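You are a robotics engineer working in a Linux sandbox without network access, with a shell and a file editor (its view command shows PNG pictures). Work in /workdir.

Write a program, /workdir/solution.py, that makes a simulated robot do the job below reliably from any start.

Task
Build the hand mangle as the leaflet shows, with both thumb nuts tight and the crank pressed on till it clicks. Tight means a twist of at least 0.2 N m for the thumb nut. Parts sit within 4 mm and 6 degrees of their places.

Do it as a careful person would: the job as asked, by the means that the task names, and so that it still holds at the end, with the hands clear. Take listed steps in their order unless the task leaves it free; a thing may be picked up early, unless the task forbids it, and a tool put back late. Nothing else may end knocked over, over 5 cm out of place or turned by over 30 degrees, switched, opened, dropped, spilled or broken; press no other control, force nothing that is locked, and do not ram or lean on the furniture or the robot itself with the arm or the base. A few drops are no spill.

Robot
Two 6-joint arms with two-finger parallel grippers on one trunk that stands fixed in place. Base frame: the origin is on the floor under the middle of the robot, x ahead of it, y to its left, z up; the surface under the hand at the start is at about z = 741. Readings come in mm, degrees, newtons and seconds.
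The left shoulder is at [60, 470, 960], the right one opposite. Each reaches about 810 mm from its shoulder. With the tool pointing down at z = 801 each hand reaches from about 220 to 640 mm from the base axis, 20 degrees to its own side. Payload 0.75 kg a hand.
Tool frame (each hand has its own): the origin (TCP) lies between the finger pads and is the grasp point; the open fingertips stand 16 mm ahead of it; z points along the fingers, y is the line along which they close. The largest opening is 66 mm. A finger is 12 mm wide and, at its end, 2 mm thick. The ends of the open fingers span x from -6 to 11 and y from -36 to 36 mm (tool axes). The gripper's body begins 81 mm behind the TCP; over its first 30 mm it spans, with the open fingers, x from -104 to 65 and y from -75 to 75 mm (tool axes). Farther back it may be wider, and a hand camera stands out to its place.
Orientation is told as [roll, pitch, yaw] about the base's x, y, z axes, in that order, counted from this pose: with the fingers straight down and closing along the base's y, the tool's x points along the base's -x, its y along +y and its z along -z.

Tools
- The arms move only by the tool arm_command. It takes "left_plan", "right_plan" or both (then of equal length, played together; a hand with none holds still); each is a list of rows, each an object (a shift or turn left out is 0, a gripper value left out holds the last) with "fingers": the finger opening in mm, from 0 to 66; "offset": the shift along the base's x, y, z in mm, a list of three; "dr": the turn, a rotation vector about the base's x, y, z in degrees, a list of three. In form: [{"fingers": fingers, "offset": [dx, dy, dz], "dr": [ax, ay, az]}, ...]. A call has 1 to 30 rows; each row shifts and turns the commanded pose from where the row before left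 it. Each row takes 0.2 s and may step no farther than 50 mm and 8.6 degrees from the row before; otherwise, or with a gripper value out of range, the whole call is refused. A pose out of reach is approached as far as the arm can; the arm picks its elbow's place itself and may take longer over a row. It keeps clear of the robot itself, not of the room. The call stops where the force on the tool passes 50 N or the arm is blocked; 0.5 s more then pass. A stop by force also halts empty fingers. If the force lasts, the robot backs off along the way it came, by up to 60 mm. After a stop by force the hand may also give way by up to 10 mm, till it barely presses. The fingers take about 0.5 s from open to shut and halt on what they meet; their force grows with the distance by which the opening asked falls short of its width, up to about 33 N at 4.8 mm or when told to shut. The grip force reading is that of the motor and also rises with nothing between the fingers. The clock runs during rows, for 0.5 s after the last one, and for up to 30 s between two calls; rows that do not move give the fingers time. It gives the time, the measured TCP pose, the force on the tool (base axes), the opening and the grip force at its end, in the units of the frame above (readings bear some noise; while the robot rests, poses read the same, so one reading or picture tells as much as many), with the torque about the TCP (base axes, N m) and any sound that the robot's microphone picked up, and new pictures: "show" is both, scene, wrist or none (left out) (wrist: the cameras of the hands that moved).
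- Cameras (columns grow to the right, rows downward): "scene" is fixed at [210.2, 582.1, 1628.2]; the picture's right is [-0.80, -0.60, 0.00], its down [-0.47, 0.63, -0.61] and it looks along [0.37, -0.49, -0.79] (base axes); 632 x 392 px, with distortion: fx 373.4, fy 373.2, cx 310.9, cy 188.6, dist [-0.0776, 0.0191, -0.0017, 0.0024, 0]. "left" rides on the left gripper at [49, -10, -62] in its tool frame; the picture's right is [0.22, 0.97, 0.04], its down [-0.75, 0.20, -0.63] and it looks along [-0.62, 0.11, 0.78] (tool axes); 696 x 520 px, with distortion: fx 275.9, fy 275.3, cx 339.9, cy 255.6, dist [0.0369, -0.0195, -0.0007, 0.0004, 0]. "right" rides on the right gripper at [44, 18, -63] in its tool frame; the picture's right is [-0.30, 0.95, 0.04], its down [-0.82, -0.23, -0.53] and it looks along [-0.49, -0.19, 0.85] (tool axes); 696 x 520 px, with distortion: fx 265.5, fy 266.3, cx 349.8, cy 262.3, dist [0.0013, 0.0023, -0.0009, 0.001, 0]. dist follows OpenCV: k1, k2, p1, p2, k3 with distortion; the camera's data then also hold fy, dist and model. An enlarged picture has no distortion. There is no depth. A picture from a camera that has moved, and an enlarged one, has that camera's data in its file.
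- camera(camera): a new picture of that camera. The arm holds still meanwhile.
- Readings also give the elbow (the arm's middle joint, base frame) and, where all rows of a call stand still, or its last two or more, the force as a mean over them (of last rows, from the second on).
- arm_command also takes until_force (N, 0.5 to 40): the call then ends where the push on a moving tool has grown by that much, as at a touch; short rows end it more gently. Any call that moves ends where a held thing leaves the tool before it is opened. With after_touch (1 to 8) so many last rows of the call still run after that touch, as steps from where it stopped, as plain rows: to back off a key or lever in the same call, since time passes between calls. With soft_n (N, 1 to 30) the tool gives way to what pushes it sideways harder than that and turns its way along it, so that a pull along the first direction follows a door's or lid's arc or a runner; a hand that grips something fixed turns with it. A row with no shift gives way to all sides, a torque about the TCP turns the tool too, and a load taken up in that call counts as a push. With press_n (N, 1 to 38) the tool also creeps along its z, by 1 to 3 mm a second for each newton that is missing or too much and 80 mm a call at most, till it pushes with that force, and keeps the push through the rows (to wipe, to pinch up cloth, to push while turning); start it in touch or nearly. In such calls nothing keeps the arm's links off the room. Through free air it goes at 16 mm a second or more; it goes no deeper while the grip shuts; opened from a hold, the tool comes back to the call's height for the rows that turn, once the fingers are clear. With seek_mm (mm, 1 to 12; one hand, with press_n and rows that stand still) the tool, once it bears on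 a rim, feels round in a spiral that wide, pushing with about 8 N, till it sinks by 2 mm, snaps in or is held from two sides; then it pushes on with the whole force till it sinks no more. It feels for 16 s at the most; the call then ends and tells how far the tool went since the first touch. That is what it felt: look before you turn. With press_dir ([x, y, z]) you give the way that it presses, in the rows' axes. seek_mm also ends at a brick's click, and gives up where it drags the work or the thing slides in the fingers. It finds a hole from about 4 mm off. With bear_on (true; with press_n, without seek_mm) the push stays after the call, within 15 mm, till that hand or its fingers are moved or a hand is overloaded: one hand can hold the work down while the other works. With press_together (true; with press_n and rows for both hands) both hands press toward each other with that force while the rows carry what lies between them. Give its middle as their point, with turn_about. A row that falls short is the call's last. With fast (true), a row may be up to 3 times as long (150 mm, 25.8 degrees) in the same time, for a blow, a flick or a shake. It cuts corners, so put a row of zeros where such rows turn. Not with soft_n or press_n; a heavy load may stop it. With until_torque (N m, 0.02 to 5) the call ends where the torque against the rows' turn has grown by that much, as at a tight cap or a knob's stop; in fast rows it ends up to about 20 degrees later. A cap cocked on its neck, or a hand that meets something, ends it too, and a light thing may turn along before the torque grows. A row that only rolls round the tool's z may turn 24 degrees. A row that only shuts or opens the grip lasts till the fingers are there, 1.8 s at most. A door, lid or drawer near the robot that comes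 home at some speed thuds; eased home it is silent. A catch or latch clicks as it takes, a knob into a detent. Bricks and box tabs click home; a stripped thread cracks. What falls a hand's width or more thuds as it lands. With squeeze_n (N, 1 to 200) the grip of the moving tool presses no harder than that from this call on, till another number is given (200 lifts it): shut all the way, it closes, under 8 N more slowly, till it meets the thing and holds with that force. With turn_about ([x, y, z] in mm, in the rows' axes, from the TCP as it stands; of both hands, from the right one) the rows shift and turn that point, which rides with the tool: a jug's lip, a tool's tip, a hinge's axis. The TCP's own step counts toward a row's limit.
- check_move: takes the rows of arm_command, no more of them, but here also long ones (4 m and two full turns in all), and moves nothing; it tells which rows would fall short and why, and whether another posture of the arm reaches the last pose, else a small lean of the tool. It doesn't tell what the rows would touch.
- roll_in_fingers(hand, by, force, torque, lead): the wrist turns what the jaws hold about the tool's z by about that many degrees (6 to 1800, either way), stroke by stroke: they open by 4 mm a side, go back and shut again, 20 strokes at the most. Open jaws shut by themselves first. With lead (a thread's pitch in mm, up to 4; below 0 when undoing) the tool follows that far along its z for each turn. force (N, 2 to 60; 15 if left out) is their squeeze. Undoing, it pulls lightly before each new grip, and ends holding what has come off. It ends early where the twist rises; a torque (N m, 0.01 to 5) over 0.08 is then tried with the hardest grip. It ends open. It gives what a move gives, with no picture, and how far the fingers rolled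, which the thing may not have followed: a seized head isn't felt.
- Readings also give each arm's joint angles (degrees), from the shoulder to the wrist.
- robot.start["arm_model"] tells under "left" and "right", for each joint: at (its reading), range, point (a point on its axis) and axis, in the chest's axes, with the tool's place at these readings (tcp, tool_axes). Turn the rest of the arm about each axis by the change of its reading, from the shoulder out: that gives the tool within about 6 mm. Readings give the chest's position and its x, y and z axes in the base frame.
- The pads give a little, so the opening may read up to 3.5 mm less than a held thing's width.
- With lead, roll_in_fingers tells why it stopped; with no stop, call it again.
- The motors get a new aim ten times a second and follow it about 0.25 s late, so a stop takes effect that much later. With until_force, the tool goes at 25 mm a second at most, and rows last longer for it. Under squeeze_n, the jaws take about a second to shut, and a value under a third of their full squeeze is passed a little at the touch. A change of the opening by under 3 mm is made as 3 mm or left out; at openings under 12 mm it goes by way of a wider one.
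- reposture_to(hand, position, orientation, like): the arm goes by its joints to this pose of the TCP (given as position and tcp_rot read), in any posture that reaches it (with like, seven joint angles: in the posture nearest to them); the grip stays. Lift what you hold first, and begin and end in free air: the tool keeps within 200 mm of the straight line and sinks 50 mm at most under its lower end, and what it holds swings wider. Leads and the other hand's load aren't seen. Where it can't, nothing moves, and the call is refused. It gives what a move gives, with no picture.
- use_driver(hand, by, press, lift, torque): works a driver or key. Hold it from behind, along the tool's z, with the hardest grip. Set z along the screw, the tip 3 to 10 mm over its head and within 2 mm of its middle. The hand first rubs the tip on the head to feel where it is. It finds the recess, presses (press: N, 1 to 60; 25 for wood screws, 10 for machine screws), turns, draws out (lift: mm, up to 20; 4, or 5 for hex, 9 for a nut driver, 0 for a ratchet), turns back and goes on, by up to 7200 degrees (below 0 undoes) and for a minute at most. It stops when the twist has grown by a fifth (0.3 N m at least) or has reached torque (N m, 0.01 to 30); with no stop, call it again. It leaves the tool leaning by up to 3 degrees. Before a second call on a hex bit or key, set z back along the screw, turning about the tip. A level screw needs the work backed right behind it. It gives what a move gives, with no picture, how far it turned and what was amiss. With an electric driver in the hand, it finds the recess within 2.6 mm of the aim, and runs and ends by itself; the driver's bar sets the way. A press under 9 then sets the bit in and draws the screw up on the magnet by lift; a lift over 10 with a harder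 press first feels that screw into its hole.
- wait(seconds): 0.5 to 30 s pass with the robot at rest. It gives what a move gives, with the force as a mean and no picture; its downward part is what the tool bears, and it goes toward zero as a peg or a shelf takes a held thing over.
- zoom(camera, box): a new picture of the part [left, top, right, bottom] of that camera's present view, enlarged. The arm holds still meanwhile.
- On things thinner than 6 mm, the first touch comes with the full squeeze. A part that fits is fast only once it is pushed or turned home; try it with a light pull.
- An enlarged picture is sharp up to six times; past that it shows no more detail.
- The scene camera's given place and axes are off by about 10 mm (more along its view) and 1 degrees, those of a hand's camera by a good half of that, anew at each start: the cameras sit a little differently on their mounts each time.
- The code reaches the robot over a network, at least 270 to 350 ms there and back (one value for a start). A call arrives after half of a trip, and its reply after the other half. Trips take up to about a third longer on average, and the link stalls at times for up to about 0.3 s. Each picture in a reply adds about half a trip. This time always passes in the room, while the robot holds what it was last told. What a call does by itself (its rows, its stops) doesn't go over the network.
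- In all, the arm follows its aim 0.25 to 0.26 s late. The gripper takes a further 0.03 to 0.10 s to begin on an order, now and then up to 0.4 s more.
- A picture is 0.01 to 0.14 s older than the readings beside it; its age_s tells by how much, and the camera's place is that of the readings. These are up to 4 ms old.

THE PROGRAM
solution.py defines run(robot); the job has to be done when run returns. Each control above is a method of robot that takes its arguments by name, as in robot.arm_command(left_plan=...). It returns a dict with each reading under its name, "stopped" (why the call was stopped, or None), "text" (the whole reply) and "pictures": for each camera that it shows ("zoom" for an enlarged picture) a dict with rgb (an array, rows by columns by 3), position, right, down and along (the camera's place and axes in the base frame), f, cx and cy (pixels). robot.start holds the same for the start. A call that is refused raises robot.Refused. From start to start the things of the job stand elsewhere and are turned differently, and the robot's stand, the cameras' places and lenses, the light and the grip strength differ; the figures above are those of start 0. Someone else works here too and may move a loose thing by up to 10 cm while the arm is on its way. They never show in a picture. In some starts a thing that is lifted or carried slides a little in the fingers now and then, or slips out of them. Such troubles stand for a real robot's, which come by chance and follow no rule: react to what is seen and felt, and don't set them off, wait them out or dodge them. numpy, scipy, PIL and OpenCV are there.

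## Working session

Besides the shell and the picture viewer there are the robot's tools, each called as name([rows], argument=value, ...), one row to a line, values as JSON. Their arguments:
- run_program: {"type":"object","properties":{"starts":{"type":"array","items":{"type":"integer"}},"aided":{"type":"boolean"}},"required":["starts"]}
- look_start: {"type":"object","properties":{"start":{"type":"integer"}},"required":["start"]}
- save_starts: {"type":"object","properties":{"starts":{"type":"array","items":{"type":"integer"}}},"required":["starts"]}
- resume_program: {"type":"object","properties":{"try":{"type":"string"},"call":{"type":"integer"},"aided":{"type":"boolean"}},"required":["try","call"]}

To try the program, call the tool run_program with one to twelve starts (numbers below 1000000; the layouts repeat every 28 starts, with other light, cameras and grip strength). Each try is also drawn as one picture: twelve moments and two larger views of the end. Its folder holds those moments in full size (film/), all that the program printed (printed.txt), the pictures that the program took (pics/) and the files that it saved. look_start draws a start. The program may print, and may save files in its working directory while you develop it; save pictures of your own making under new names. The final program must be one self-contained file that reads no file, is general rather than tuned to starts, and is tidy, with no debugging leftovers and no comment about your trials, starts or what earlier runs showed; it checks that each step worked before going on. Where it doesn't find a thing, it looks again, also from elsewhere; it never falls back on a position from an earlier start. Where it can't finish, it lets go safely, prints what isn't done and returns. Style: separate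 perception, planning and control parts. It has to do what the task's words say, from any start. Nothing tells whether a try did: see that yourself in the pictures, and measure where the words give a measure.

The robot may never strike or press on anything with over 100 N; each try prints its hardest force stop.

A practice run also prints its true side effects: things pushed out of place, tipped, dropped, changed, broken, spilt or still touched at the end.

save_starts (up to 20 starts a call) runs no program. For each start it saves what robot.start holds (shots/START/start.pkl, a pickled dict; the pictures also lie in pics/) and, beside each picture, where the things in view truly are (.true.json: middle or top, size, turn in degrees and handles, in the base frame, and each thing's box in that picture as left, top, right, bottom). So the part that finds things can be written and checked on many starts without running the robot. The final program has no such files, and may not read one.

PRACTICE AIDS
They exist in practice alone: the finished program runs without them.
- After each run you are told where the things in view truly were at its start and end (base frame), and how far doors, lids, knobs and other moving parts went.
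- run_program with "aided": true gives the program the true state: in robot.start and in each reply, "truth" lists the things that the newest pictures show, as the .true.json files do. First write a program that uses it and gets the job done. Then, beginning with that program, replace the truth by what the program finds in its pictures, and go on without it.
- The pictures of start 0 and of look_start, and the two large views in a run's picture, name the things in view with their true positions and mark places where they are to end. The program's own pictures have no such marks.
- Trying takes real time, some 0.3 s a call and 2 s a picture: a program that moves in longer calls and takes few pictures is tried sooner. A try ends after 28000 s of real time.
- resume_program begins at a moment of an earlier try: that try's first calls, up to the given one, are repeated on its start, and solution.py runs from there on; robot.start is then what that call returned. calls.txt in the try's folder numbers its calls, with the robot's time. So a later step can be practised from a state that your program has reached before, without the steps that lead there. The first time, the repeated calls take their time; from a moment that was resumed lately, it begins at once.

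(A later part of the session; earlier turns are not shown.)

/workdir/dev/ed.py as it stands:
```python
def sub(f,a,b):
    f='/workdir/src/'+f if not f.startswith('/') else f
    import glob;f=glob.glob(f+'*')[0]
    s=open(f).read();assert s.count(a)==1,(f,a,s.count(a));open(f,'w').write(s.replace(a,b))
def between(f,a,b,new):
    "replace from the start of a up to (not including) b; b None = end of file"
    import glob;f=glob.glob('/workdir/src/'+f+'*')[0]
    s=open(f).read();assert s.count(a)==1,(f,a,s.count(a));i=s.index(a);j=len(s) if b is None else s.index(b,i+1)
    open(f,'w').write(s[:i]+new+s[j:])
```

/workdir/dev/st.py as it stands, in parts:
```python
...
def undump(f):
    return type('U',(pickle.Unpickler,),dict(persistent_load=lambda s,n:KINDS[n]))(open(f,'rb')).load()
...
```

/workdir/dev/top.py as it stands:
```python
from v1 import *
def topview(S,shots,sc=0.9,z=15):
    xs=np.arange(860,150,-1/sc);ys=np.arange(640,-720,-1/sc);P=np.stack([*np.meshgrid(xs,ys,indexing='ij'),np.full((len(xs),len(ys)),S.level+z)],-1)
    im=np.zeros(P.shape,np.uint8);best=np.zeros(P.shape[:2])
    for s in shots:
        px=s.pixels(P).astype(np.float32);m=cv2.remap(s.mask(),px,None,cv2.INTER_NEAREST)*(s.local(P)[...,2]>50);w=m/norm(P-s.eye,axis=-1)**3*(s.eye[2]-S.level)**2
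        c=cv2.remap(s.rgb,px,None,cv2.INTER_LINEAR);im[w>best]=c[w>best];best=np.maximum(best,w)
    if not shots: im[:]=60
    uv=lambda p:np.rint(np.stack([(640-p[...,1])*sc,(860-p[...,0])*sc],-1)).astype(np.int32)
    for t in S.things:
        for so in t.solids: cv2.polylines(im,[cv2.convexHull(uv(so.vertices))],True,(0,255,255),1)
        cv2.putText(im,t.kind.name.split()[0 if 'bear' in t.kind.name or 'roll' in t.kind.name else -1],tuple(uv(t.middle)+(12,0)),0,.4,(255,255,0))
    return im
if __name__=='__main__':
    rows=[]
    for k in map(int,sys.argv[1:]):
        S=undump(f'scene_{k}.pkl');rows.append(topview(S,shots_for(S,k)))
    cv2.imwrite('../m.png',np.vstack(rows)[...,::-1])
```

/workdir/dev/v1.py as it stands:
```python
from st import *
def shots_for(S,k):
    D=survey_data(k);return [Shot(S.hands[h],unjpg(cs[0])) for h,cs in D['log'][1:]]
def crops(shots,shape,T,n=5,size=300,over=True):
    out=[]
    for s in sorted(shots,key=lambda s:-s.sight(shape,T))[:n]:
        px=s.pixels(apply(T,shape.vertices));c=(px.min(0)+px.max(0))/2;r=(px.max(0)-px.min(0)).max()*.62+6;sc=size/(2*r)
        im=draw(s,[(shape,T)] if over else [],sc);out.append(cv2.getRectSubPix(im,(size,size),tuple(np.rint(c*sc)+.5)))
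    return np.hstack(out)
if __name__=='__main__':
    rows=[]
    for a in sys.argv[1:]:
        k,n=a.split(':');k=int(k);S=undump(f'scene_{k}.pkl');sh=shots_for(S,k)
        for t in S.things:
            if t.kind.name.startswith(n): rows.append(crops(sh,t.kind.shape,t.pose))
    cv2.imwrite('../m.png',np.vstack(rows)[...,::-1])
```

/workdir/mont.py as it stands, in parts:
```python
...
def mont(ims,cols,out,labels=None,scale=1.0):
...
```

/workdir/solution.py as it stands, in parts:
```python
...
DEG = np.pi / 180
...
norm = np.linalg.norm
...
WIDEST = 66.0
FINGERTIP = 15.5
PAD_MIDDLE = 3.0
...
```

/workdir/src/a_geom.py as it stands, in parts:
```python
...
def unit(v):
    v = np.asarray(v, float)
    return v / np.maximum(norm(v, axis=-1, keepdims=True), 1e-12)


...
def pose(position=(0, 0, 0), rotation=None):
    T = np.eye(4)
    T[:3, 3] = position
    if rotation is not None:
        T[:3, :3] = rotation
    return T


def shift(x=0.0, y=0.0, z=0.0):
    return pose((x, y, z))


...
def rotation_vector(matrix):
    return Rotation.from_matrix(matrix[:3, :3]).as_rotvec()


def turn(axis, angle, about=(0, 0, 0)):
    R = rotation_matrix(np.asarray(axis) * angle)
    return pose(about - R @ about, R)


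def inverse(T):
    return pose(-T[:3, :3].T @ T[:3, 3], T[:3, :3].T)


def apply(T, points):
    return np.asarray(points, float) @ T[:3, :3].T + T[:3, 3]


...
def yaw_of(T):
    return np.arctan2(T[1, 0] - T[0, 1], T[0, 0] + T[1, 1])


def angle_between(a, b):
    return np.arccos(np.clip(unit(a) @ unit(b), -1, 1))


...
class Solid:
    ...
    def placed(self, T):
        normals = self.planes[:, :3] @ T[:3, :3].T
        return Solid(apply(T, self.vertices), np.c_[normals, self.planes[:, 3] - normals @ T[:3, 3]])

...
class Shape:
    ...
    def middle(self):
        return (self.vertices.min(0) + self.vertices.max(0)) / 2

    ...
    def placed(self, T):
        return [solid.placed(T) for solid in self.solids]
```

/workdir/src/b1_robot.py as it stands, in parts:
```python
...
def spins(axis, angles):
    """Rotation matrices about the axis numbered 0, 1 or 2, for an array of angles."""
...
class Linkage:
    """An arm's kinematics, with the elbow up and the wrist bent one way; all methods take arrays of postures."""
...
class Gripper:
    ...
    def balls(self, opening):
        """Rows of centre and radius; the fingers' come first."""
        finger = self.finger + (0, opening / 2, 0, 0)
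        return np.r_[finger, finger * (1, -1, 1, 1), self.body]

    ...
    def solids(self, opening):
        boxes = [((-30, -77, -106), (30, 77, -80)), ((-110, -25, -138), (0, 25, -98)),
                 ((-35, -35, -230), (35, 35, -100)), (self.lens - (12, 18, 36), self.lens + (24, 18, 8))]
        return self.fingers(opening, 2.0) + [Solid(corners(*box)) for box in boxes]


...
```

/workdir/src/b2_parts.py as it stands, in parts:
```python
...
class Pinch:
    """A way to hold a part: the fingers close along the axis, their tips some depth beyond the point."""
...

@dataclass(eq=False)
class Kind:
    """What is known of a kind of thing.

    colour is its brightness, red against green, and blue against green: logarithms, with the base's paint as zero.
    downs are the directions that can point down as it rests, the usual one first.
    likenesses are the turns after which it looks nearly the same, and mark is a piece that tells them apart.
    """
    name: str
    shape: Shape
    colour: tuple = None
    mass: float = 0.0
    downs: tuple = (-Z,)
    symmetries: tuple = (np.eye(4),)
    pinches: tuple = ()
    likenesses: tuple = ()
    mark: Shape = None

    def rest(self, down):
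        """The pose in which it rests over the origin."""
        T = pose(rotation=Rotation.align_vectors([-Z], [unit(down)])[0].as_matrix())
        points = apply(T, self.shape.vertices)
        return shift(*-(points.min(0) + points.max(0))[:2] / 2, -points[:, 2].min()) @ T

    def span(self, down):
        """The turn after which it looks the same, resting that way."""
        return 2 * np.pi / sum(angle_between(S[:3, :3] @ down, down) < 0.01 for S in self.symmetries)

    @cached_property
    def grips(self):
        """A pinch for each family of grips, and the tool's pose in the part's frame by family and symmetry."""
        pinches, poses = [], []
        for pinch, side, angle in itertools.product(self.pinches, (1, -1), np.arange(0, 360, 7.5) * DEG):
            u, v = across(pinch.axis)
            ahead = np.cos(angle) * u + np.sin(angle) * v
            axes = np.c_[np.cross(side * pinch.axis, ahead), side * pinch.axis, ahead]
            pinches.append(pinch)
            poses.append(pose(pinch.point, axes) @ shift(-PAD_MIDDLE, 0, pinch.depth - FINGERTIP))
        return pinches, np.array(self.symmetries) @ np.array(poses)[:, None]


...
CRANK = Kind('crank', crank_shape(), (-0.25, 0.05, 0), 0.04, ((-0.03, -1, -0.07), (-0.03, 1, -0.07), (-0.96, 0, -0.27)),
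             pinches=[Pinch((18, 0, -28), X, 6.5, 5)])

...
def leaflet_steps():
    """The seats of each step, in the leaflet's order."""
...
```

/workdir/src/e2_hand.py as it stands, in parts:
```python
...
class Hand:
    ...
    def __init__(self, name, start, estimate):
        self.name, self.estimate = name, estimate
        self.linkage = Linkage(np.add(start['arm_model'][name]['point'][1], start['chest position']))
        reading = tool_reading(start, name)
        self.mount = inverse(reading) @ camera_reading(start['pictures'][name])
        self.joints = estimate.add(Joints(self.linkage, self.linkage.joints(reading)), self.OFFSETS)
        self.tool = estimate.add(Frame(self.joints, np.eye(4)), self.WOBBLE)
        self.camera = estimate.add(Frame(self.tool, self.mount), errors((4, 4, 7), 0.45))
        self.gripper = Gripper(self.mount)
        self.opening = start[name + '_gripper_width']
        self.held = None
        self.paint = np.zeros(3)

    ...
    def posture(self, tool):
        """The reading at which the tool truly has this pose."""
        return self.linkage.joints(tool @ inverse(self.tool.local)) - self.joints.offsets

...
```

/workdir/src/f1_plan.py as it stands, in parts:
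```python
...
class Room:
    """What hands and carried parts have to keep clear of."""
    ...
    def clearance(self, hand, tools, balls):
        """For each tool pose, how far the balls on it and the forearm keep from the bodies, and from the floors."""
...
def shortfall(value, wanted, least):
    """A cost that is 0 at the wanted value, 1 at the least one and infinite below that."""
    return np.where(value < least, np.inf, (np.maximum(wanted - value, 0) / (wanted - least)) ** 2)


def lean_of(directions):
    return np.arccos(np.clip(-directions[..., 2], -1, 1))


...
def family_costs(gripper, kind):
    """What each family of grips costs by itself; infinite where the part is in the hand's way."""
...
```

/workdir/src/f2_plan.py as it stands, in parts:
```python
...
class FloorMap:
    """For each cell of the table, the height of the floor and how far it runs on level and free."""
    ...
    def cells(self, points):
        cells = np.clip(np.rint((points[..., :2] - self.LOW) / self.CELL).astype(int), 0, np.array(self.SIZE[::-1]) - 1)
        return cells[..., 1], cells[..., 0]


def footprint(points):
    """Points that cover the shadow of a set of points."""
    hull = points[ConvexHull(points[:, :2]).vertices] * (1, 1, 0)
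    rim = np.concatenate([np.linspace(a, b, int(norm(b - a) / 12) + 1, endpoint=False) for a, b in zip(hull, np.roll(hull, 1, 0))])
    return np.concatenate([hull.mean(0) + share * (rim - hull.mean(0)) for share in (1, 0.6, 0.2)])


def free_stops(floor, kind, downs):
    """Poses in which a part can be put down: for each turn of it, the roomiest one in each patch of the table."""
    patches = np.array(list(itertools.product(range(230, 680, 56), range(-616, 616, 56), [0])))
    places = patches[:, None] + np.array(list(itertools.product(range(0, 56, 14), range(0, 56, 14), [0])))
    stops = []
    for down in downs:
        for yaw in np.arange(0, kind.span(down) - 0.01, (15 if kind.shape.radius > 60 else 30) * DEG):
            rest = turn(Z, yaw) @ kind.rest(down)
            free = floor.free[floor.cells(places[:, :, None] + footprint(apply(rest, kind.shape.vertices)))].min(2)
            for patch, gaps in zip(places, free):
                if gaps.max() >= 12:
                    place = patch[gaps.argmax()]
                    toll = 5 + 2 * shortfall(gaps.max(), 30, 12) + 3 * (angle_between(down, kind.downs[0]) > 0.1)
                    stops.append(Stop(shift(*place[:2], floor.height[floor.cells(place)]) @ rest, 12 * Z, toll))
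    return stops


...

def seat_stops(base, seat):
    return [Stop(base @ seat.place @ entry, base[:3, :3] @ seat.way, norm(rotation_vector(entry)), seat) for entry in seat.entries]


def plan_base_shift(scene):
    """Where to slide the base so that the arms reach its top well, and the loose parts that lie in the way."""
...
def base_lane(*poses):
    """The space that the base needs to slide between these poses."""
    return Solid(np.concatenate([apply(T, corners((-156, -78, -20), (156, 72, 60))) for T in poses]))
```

```bash
cd /workdir/dev; python - <<'E'
from ed import *
between('f1_plan',"@dataclass(eq=False)\nclass Stop",None,'''@dataclass(eq=False)
class Stop:
    """A pose at which a part is taken or left, and the shift that takes it clear of there.

    play is how much wider than the part the fingers open; skew turns and tilts them against it.
    """
    pose: np.ndarray
    way: np.ndarray
    toll: float = 0.0
    seat: Seat = None
    play: float = 14.0
    skew: tuple = (0.0, 0.0)

    def opening(self, pinch):
        return min(pinch.width + self.play, WIDEST)

    def tools(self, grips):
        tools = self.pose @ grips
        if any(self.skew):
            tips = tools[:, :3] @ (PAD_MIDDLE, 0, FINGERTIP - 4, 1)
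            tilts = Rotation.from_rotvec(self.skew[1] * unit(np.cross(Z, tools[:, :3, 1]))).as_matrix()
            tools[:, :3, 3] -= tips
            tools[:, :3] = spins(2, self.skew[0]) @ tilts @ tools[:, :3]
            tools[:, :3, 3] += tips
        return tools


class Grips:
    """The grips on a part by family and symmetry; if it is held, the last family is the present grip."""

    def __init__(self, scene, thing):
        self.kind, self.hands = thing.kind, list(scene.hands.values())
        self.pinches, self.poses = thing.kind.grips
        self.own = np.array([family_costs(hand.gripper, thing.kind) / 2 for hand in self.hands])
        self.holders = np.array([hand.held is thing for hand in self.hands])
        for hand in itertools.compress(self.hands, self.holders):
            self.pinches = [*self.pinches, hand.pinch]
            self.poses = np.r_[self.poses, [np.array(thing.kind.symmetries) @ inverse(thing.local)]]
            self.own = np.c_[self.own, np.where(self.holders, 0.0, np.inf)]

    def present(self):
        costs = np.full((*self.own.shape, self.poses.shape[1]), np.inf)
        costs[self.holders, -1, 0] = 0
        return np.concatenate(costs)

    def costs(self, stop, room=None):
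        """What the grips cost at a stop, with a row for each hand and family; without a room only reach counts."""
        return np.concatenate([self._costs(hand, own, stop, room) for hand, own in zip(self.hands, self.own)])

    def _costs(self, hand, own, stop, room):
        costs = np.repeat(own[:, None], self.poses.shape[1], 1)
        downward = self.poses[..., :3, :3].transpose(0, 1, 3, 2) @ -stop.pose[2, :3]
        costs[(downward[..., 2] < -0.05) | (np.abs(downward[..., 1]) > (1.1 if stop.seat else 0.5))] = np.inf
        if norm(stop.pose[:3, 3] - hand.linkage.shoulder) > 830 + self.kind.shape.radius:
            costs[:] = np.inf
        lifts = [shift(*(share * stop.way + HEADROOM * unit(stop.way))) for share in (1, 0.6, 0.2)]

        def reach(tools, _):
            slack = Linkage.slack(hand.posture(tools))
            good = slack > 0.7
            if good.any():
                others = np.array([lifts[0] @ tools[good], tools[good] @ shift(z=-STANDOFF)])
                slack[good] = np.minimum(slack[good], Linkage.slack(hand.posture(others)).min(0))
            view = lean_of(tools[:, :3, :3] @ unit(-hand.gripper.lens))
            return 3 * shortfall(slack, 1.7, 0.7) + (lean_of(tools[:, :3, 2]) / (55 * DEG)) ** 2 + (view / (60 * DEG)) ** 4

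        def crowding(tools, families):
            cost, openings = np.zeros(len(tools)), np.array([stop.opening(self.pinches[family]) for family in families])
            for opening in np.unique(openings):
                alike = tools[openings == opening]
                path = np.concatenate([alike @ shift(z=-back) for back in (0, 20, 45, STANDOFF)] + [lift @ alike for lift in lifts])
                bodies, floors = (gap.reshape(-1, len(alike)).min(0) for gap in room.clearance(hand, path, hand.gripper.balls(opening)))
                cost[openings == opening] = 4 * shortfall(bodies + 3 * bool(stop.seat), 12, 2) + 2 * shortfall(floors, 5, -1)
            return cost

        for rule in (reach, crowding) if room else (reach,):
            left = np.isfinite(costs)
            if left.any():
                costs[left] += rule(stop.tools(self.poses[left]), np.nonzero(left)[0])
        return costs
''')
between('f2_plan',"def free_stops","def seat_stops",'''def free_stops(scene, thing, bodies):
    """Poses in which a part can be put down: for each turn of it, the roomiest one in each patch of the table."""
    kind = thing.kind
    chocks = [scene.the(LEFT_BOARD).solids[0]] if kind.shape.radius < 60 else []
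    floor = FloorMap(Room(scene), [*bodies, *chocks])
    usual = any(angle_between(thing.pose[:3, :3] @ S[:3, :3] @ kind.downs[0], -Z) < 0.7 for S in kind.symmetries)
    patches = np.array(list(itertools.product(range(230, 680, 56), range(-616, 616, 56), [0])))
    places = patches[:, None] + np.array(list(itertools.product(range(0, 56, 14), range(0, 56, 14), [0])))
    stops = []
    for number, down in enumerate(kind.downs[1:] if kind is POST else kind.downs[:1 if usual else None]):
        for yaw in np.arange(0, kind.span(down) - 0.01, (15 if kind.shape.radius > 60 else 30) * DEG):
            rest = turn(Z, yaw) @ kind.rest(down)
            free = floor.free[floor.cells(places[:, :, None] + footprint(apply(rest, kind.shape.vertices)))].min(2)
            for patch, gaps in zip(places, free):
                if gaps.max() >= 12:
                    place = patch[gaps.argmax()]
                    toll = 5 + 2 * shortfall(gaps.max(), 30, 12) + 3 * bool(number)
                    stops.append(Stop(shift(*place[:2], floor.height[floor.cells(place)]) @ rest, 12 * Z, toll))
    return stops


@dataclass
class Carry:
    """One pick and put: grip is the tool's pose on the part as it is taken, goal the part's pose as it is left."""
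    hand: Hand
    pinch: Pinch
    source: Stop
    grip: np.ndarray
    stop: Stop
    goal: np.ndarray


def origins(thing):
    """The ways to take a part from where it lies: squarely, with little play, or askew."""
    way = (30 if thing.kind is POST else 15) * Z
    skews = [skew for skew in itertools.product((0, -20, 20, -38, 38), (0, -12, 12, -22, 22)) if any(skew)]
    return [Stop(thing.pose, way), Stop(thing.pose, way, 2, play=7),
            *(Stop(thing.pose, way, 5 + (yaw / 20) ** 2 + (tilt / 12) ** 2, None, 18 + 0.4 * abs(yaw), (yaw * DEG, tilt * DEG))
              for yaw, tilt in skews)]


def plan_carries(scene, thing, goals, future=(), goal_room=None, direct=False):
    """The cheapest carries that bring a part to one of the goals, and their cost.

    The search is a shortest path over stops; a stop's clearance is only worked out once a path leads through it.
    Given solids that will be there in future, the part is first put down clear of them.
    """
    grips, room, later = Grips(scene, thing), Room(scene, thing), Room(scene, thing, extra=future)
    starts = origins(thing)[:1 if grips.holders.any() else None]
    stops, first, last = [*starts, *goals], len(starts), len(starts) + len(goals)
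    exact = {0: grips.present()} if grips.holders.any() else {}
    costs = []

    def cheapest(most):
        table, tolls = np.array(costs), np.array([stop.toll for stop in stops])
        reached = np.where(np.arange(len(stops)) < first, tolls, np.inf)
        paths, best = [[] for _ in stops], (np.inf, [])
        for length in range(most):
            sources = (reached[:, None] + table).argmin(0)
            totals = reached[sources] + table[sources, np.arange(table.shape[1])] + table
            reached = totals.min(1) + tolls
            paths = [paths[sources[way]] + [(sources[way], way, end)] for end, way in enumerate(totals.argmin(1))]
            end = first + reached[first:last].argmin()
            if length >= bool(future) and reached[end] < best[0]:
                best = (reached[end], paths[end])
            reached[:last] = np.inf
        return best

    def search(most):
        costs.extend(exact[n].min(1) if n in exact else grips.costs(stops[n]).min(1) + 0.4 for n in range(len(costs), len(stops)))
        while True:
            cost, path = cheapest(most)
            unchecked = {n for source, _, end in path for n in (source, end)} - set(exact)
            if not unchecked:
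                return cost, path
            for n in unchecked:
                exact[n] = grips.costs(stops[n], room if n < first else (goal_room or room) if n < last else later)
                costs[n] = exact[n].min(1)

    cost, path = search(1)
    if not direct and cost > np.min(costs[:first]) + np.min(costs[first:]) + 6:
        stops += free_stops(scene, thing, later.bodies)
        if thing.kind is LONG_ROLLER and not grips.holders.any():
            stops.append(Stop(turn(Z, np.pi, thing.pose[:3, 3]) @ thing.pose, 15 * Z, 4))
        cost, path = search(4)
    carries = []
    for source, way, end in path:
        hand, family = divmod(way, len(grips.pinches))
        taken, left = (grips.poses[family, exact[n][way].argmin()] for n in (source, end))
        grip = inverse(thing.pose) @ stops[source].tools(taken[None])[0]
        carries.append(Carry(grips.hands[hand], grips.pinches[family], stops[source], grip, stops[end], stops[end].pose @ left @ inverse(taken)))
    return carries, cost


''')
sub('f2_plan',"norm(rotation_vector(entry)), seat)","norm(rotation_vector(entry)), seat, 5)")
sub('e2_hand',"        self.held = None\n","        self.held = self.pinch = None\n")
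sub('b2_parts',"""            pinches.append(pinch)
            poses.append(pose(pinch.point, axes) @ shift(-PAD_MIDDLE, 0, pinch.depth - FINGERTIP))
        return pinches, np.array(self.symmetries) @ np.array(poses)[:, None]
""","""            grip = pose(pinch.point, axes) @ shift(-PAD_MIDDLE, 0, pinch.depth - FINGERTIP)
            if not poses or np.abs(np.array(poses) - grip).max((2, 3)).min() > 1e-3:
                pinches.append(pinch)
                poses.append(np.array(self.symmetries) @ grip)
        return pinches, np.array(poses)
""")
sub('b2_parts',"pinches=[Pinch((18, 0, -28), X, 6.5, 5)])","pinches=[Pinch((18, 0, -28), X, 6.5, 5), Pinch((44, 0, -57.5), Z, 18.5, 4, 3), Pinch((6, 0, 0), Z, 24, 4, 4)])")
E
cat > pl0.py <<'E'
from top import *
def desc(cs,th):
    return ' '.join('%s%d%s/%d(%d,%d)'%(c.hand.name[0].upper(),[i for i,p in enumerate(th.kind.pinches) if p is c.pinch][0],'~%d,%d'%tuple(np.array(c.source.skew)/DEG) if any(c.source.skew) else '',lean_of((c.goal@c.grip)[:3,2])/DEG,*c.goal[:2,3]) for c in cs)
def put(S,th,T): th.local=inverse(th.parent.pose)@T
def why(S,th,goals):
    R=Room(S,th);G=Grips(S,th);f=lambda st,r:'/'.join('%.0f'%x for x in np.min([G.costs(s,r).reshape(2,-1).min(1) for s in st],0))
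    return '[at %d,%d,%d reach %s pick %s put %s]'%(*th.pose[:2,3],yaw_of(th.pose)/DEG,f(origins(th)[:1],None),f(origins(th)[:1],R),f(goals,R))
def simulate(S,verbose=True):
    B=S.the(BASE);steps=leaflet_steps();seats=sum(steps,[]);t=time.time();ims=[]
    T,block=plan_base_shift(S);print('base',B.pose[:2,3],round(yaw_of(B.pose)/DEG),'->',T[:2,3],round(yaw_of(T)/DEG),[b.kind.name for b in block],'%.1fs'%(time.time()-t))
    ims.append(topview(S,[],.5))
    pairs=[p for step in steps for p in zip(step,sorted([o for o in S.things if o.kind is step[0].kind],key=lambda o:-o.middle[1]))]
    for i,(seat,th) in enumerate(pairs):
        t=time.time()
        ex=BASE.shape.placed(T)+[so for s,_ in pairs[:i] for so in s.kind.shape.placed(T@s.place)]
        R=Room(S,B,*[o for _,o in pairs[:i+1]],extra=ex);G=Grips(S,th)
        later=min(G.costs(o,R).min()+o.toll for o in origins(th)[:2])
        if th in block or later>4:
            cs,c=plan_carries(S,th,seat_stops(T,seat),ex+[base_lane(B.pose,T)],Room(S,*[o for o in S.things if o.kind not in FIXTURES],extra=ex))
            if c>10 or th not in block: print('  clear',th.kind.name,'%.1f %.1f'%(later,c),desc(cs,th),'%.0fs'%(time.time()-t),'' if cs else why(S,th,seat_stops(T,seat)))
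            if cs: put(S,th,cs[0].goal)
    put(S,B,T);ims.append(topview(S,[],.5));out=[]
    for step in steps:
        ths=sorted([o for o in S.things if o.kind is step[0].kind],key=lambda o:-o.middle[1])
        for seat,th in zip(step,ths):
            t=time.time();cs,c=plan_carries(S,th,seat_stops(T,seat));out.append('%s %.0f %s%s'%(th.kind.name[:5],c,desc(cs,th)+why(S,th,seat_stops(T,seat)) if c>6*len(cs) or th.kind is POST and c>3 else '*'*(len(cs)-1),' %.0fs'%(time.time()-t) if time.time()-t>5 else ''))
            put(S,th,T@seat.place);th.seat=seat
    print('  '+'| '.join(o for o in out if '[' in o or o[-1]=='s'),'staged',''.join(out).count('*'),flush=True)
    return ims
if __name__=='__main__':
    ims=[]
    for k in map(int,sys.argv[1:]):
        print(k,end=' ');ims+=simulate(undump(f'scene_{k}.pkl'))
    mont(ims,2,'../m.png')
E
(timeout 550 python pl0.py 0 1 2 3 5 > o1.txt 2>&1 &  timeout 550 python pl0.py 6 8 13 15 18 > o2.txt 2>&1; wait); cat o1.txt o2.txt
```

```text
0 base [521.99 -14.08] -92 -> [461.99  15.92] -96 ['red bearing'] 0.2s
  clear beech bearing inf inf  1s [at 632,-50,-166 reach inf/inf pick inf/inf put 0/inf]
  clear crank inf 18.7 R0~0,-12/15(336,-278) R0/42(452,-133) 0s 
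  squar 6 R0/67(506,128)[at 566,-243,16 reach inf/0 pick inf/0 put 0/3]| beech inf [at 632,-50,-166 reach inf/inf pick inf/inf put 0/inf] staged 3
1 base [595.56  31.99] -111 -> [495.56  11.99] -91 ['feed shelf', 'beech bearing', 'black bearing'] 0.3s
  clear red bearing inf 10.8 R3/14(370,-98) L1/29(531,128) 1s 
  clear black bearing inf 15.6 L3~-20,-12/19(550,539) L3/6(531,128) 2s 
  drip  7 L2/30(500,11)[at 684,243,2 reach 0/inf pick 1/inf put 3/3]| squar inf [at 673,-230,-5 reach inf/0 pick inf/0 put 0/inf] staged 5
2 base [541.54 -43.82] -99 -> [461.54 -13.82] -87 ['feed shelf', 'black bearing'] 0.2s
  clear beech bearing inf 13.0 R0~0,12/14(314,-42) L1/29(487,105) 1s 
  clear crank 6.9 17.5 R0~0,-12/14(340,-579) R0/37(475,-162) 1s 
  squar 4 R0/67(487,105)[at 555,-259,-1 reach inf/0 pick inf/0 put 0/2]| black 6 R2/0(501,-127)[at 459,-232,103 reach inf/0 pick inf/1 put inf/1] staged 3
3 base [541.14 -62.71] -91 -> [451.14 -12.71] -91 ['drip pan', 'black bearing'] 0.3s
  clear top bar inf inf  2s [at 425,256,170 reach 0/inf pick inf/inf put 0/0]
  clear thumb nut inf 17.9 R0~38,0/1(286,42) L0/5(489,103) 6s 
  clear crank inf inf  1s [at 373,-244,108 reach inf/0 pick inf/inf put inf/0]
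  top b inf [at 425,256,170 reach 0/inf pick inf/inf put 0/0]| washe 8 R0/44(489,103)[at 449,-414,6 reach inf/0 pick inf/1 put 2/5]| crank inf [at 373,-244,108 reach inf/0 pick inf/inf put inf/0] staged 3
5 base [521.28  30.85] -91 -> [461.28  20.85] -91 ['feed shelf', 'black bearing'] 0.2s
  clear thumb nut inf inf  1s [at 622,-92,0 reach inf/0 pick inf/inf put 0/1]
  clear crank inf inf  1s [at 601,-290,0 reach inf/2 pick inf/inf put inf/0]
  squar inf [at 575,-211,65 reach inf/0 pick inf/0 put 0/inf]| thumb inf [at 622,-92,0 reach inf/0 pick inf/inf put 0/2]| crank inf [at 601,-290,0 reach inf/2 pick inf/inf put inf/0] staged 5
6 base [518.84   9.02] -100 -> [468.84  19.02] -96 [] 0.2s
  clear pressure spring inf 14.0 R0/30(328,-70) L0/6(514,131) 1s 
  clear crank 8.9 inf  1s [at 733,-436,22 reach inf/3 pick inf/inf put inf/0]
  squar inf [at 625,-201,16 reach inf/1 pick inf/1 put 0/inf]| black 8 L3/37(514,131)[at 341,-199,-138 reach 1/0 pick 4/0 put 1/inf]| crank 26 R2/46(462,-292) R0/36(457,-130)[at 733,-436,22 reach inf/3 pick inf/9 put inf/0] staged 3
8 base [ 486.03 -148.37] -108 -> [ 426.03 -108.37] -84 ['feed shelf', 'thumb nut'] 0.2s
  clear black bearing inf 13.4 R1~-20,0/29(328,-336) R3/21(446,10) 1s 
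  drip  8 L2/37(430,-107)[at 594,74,169 reach 0/inf pick 1/inf put 4/1] staged 2
13 base [562.52  49.89] -96 -> [472.52  39.89] -100 ['feed shelf', 'thumb nut'] 0.2s
  squar inf [at 598,-190,67 reach inf/0 pick inf/0 put 0/inf]| top b 7 L3/22(504,33)[at 602,320,166 reach 0/inf pick 0/inf put 1/1] staged 4
15 base [516.46 -33.7 ] -68 -> [456.46 -43.7 ] -68 ['thumb nut'] 0.2s
  clear beech bearing inf inf  1s [at 750,-304,149 reach inf/inf pick inf/inf put inf/0]
  squar 6 R1/37(443,77)[at 618,-199,24 reach inf/1 pick inf/1 put 0/1]| beech 7 L3/22(443,77)[at 284,29,124 reach 0/0 pick 0/0 put 0/0]| beech 19 R2~-38,0/45(384,-574) R1/30(531,-139)[at 750,-304,149 reach inf/inf pick inf/inf put inf/0]| crank 6 R1/30(517,-180)[at 398,-306,141 reach inf/0 pick inf/0 put inf/1] staged 1
18 base [467.65  60.37] -86 -> [447.65  30.37] -90 [] 0.2s
  clear beech bearing inf 15.1 R2~-20,-12/36(250,124) L1/22(479,147) 1s 
  squar inf [at 579,-160,0 reach inf/0 pick inf/0 put 0/inf]| black 8 L3~0,12/12(479,147)[at 314,-83,-66 reach inf/0 pick inf/0 put 1/inf]| press 6 * 6s staged 2
```

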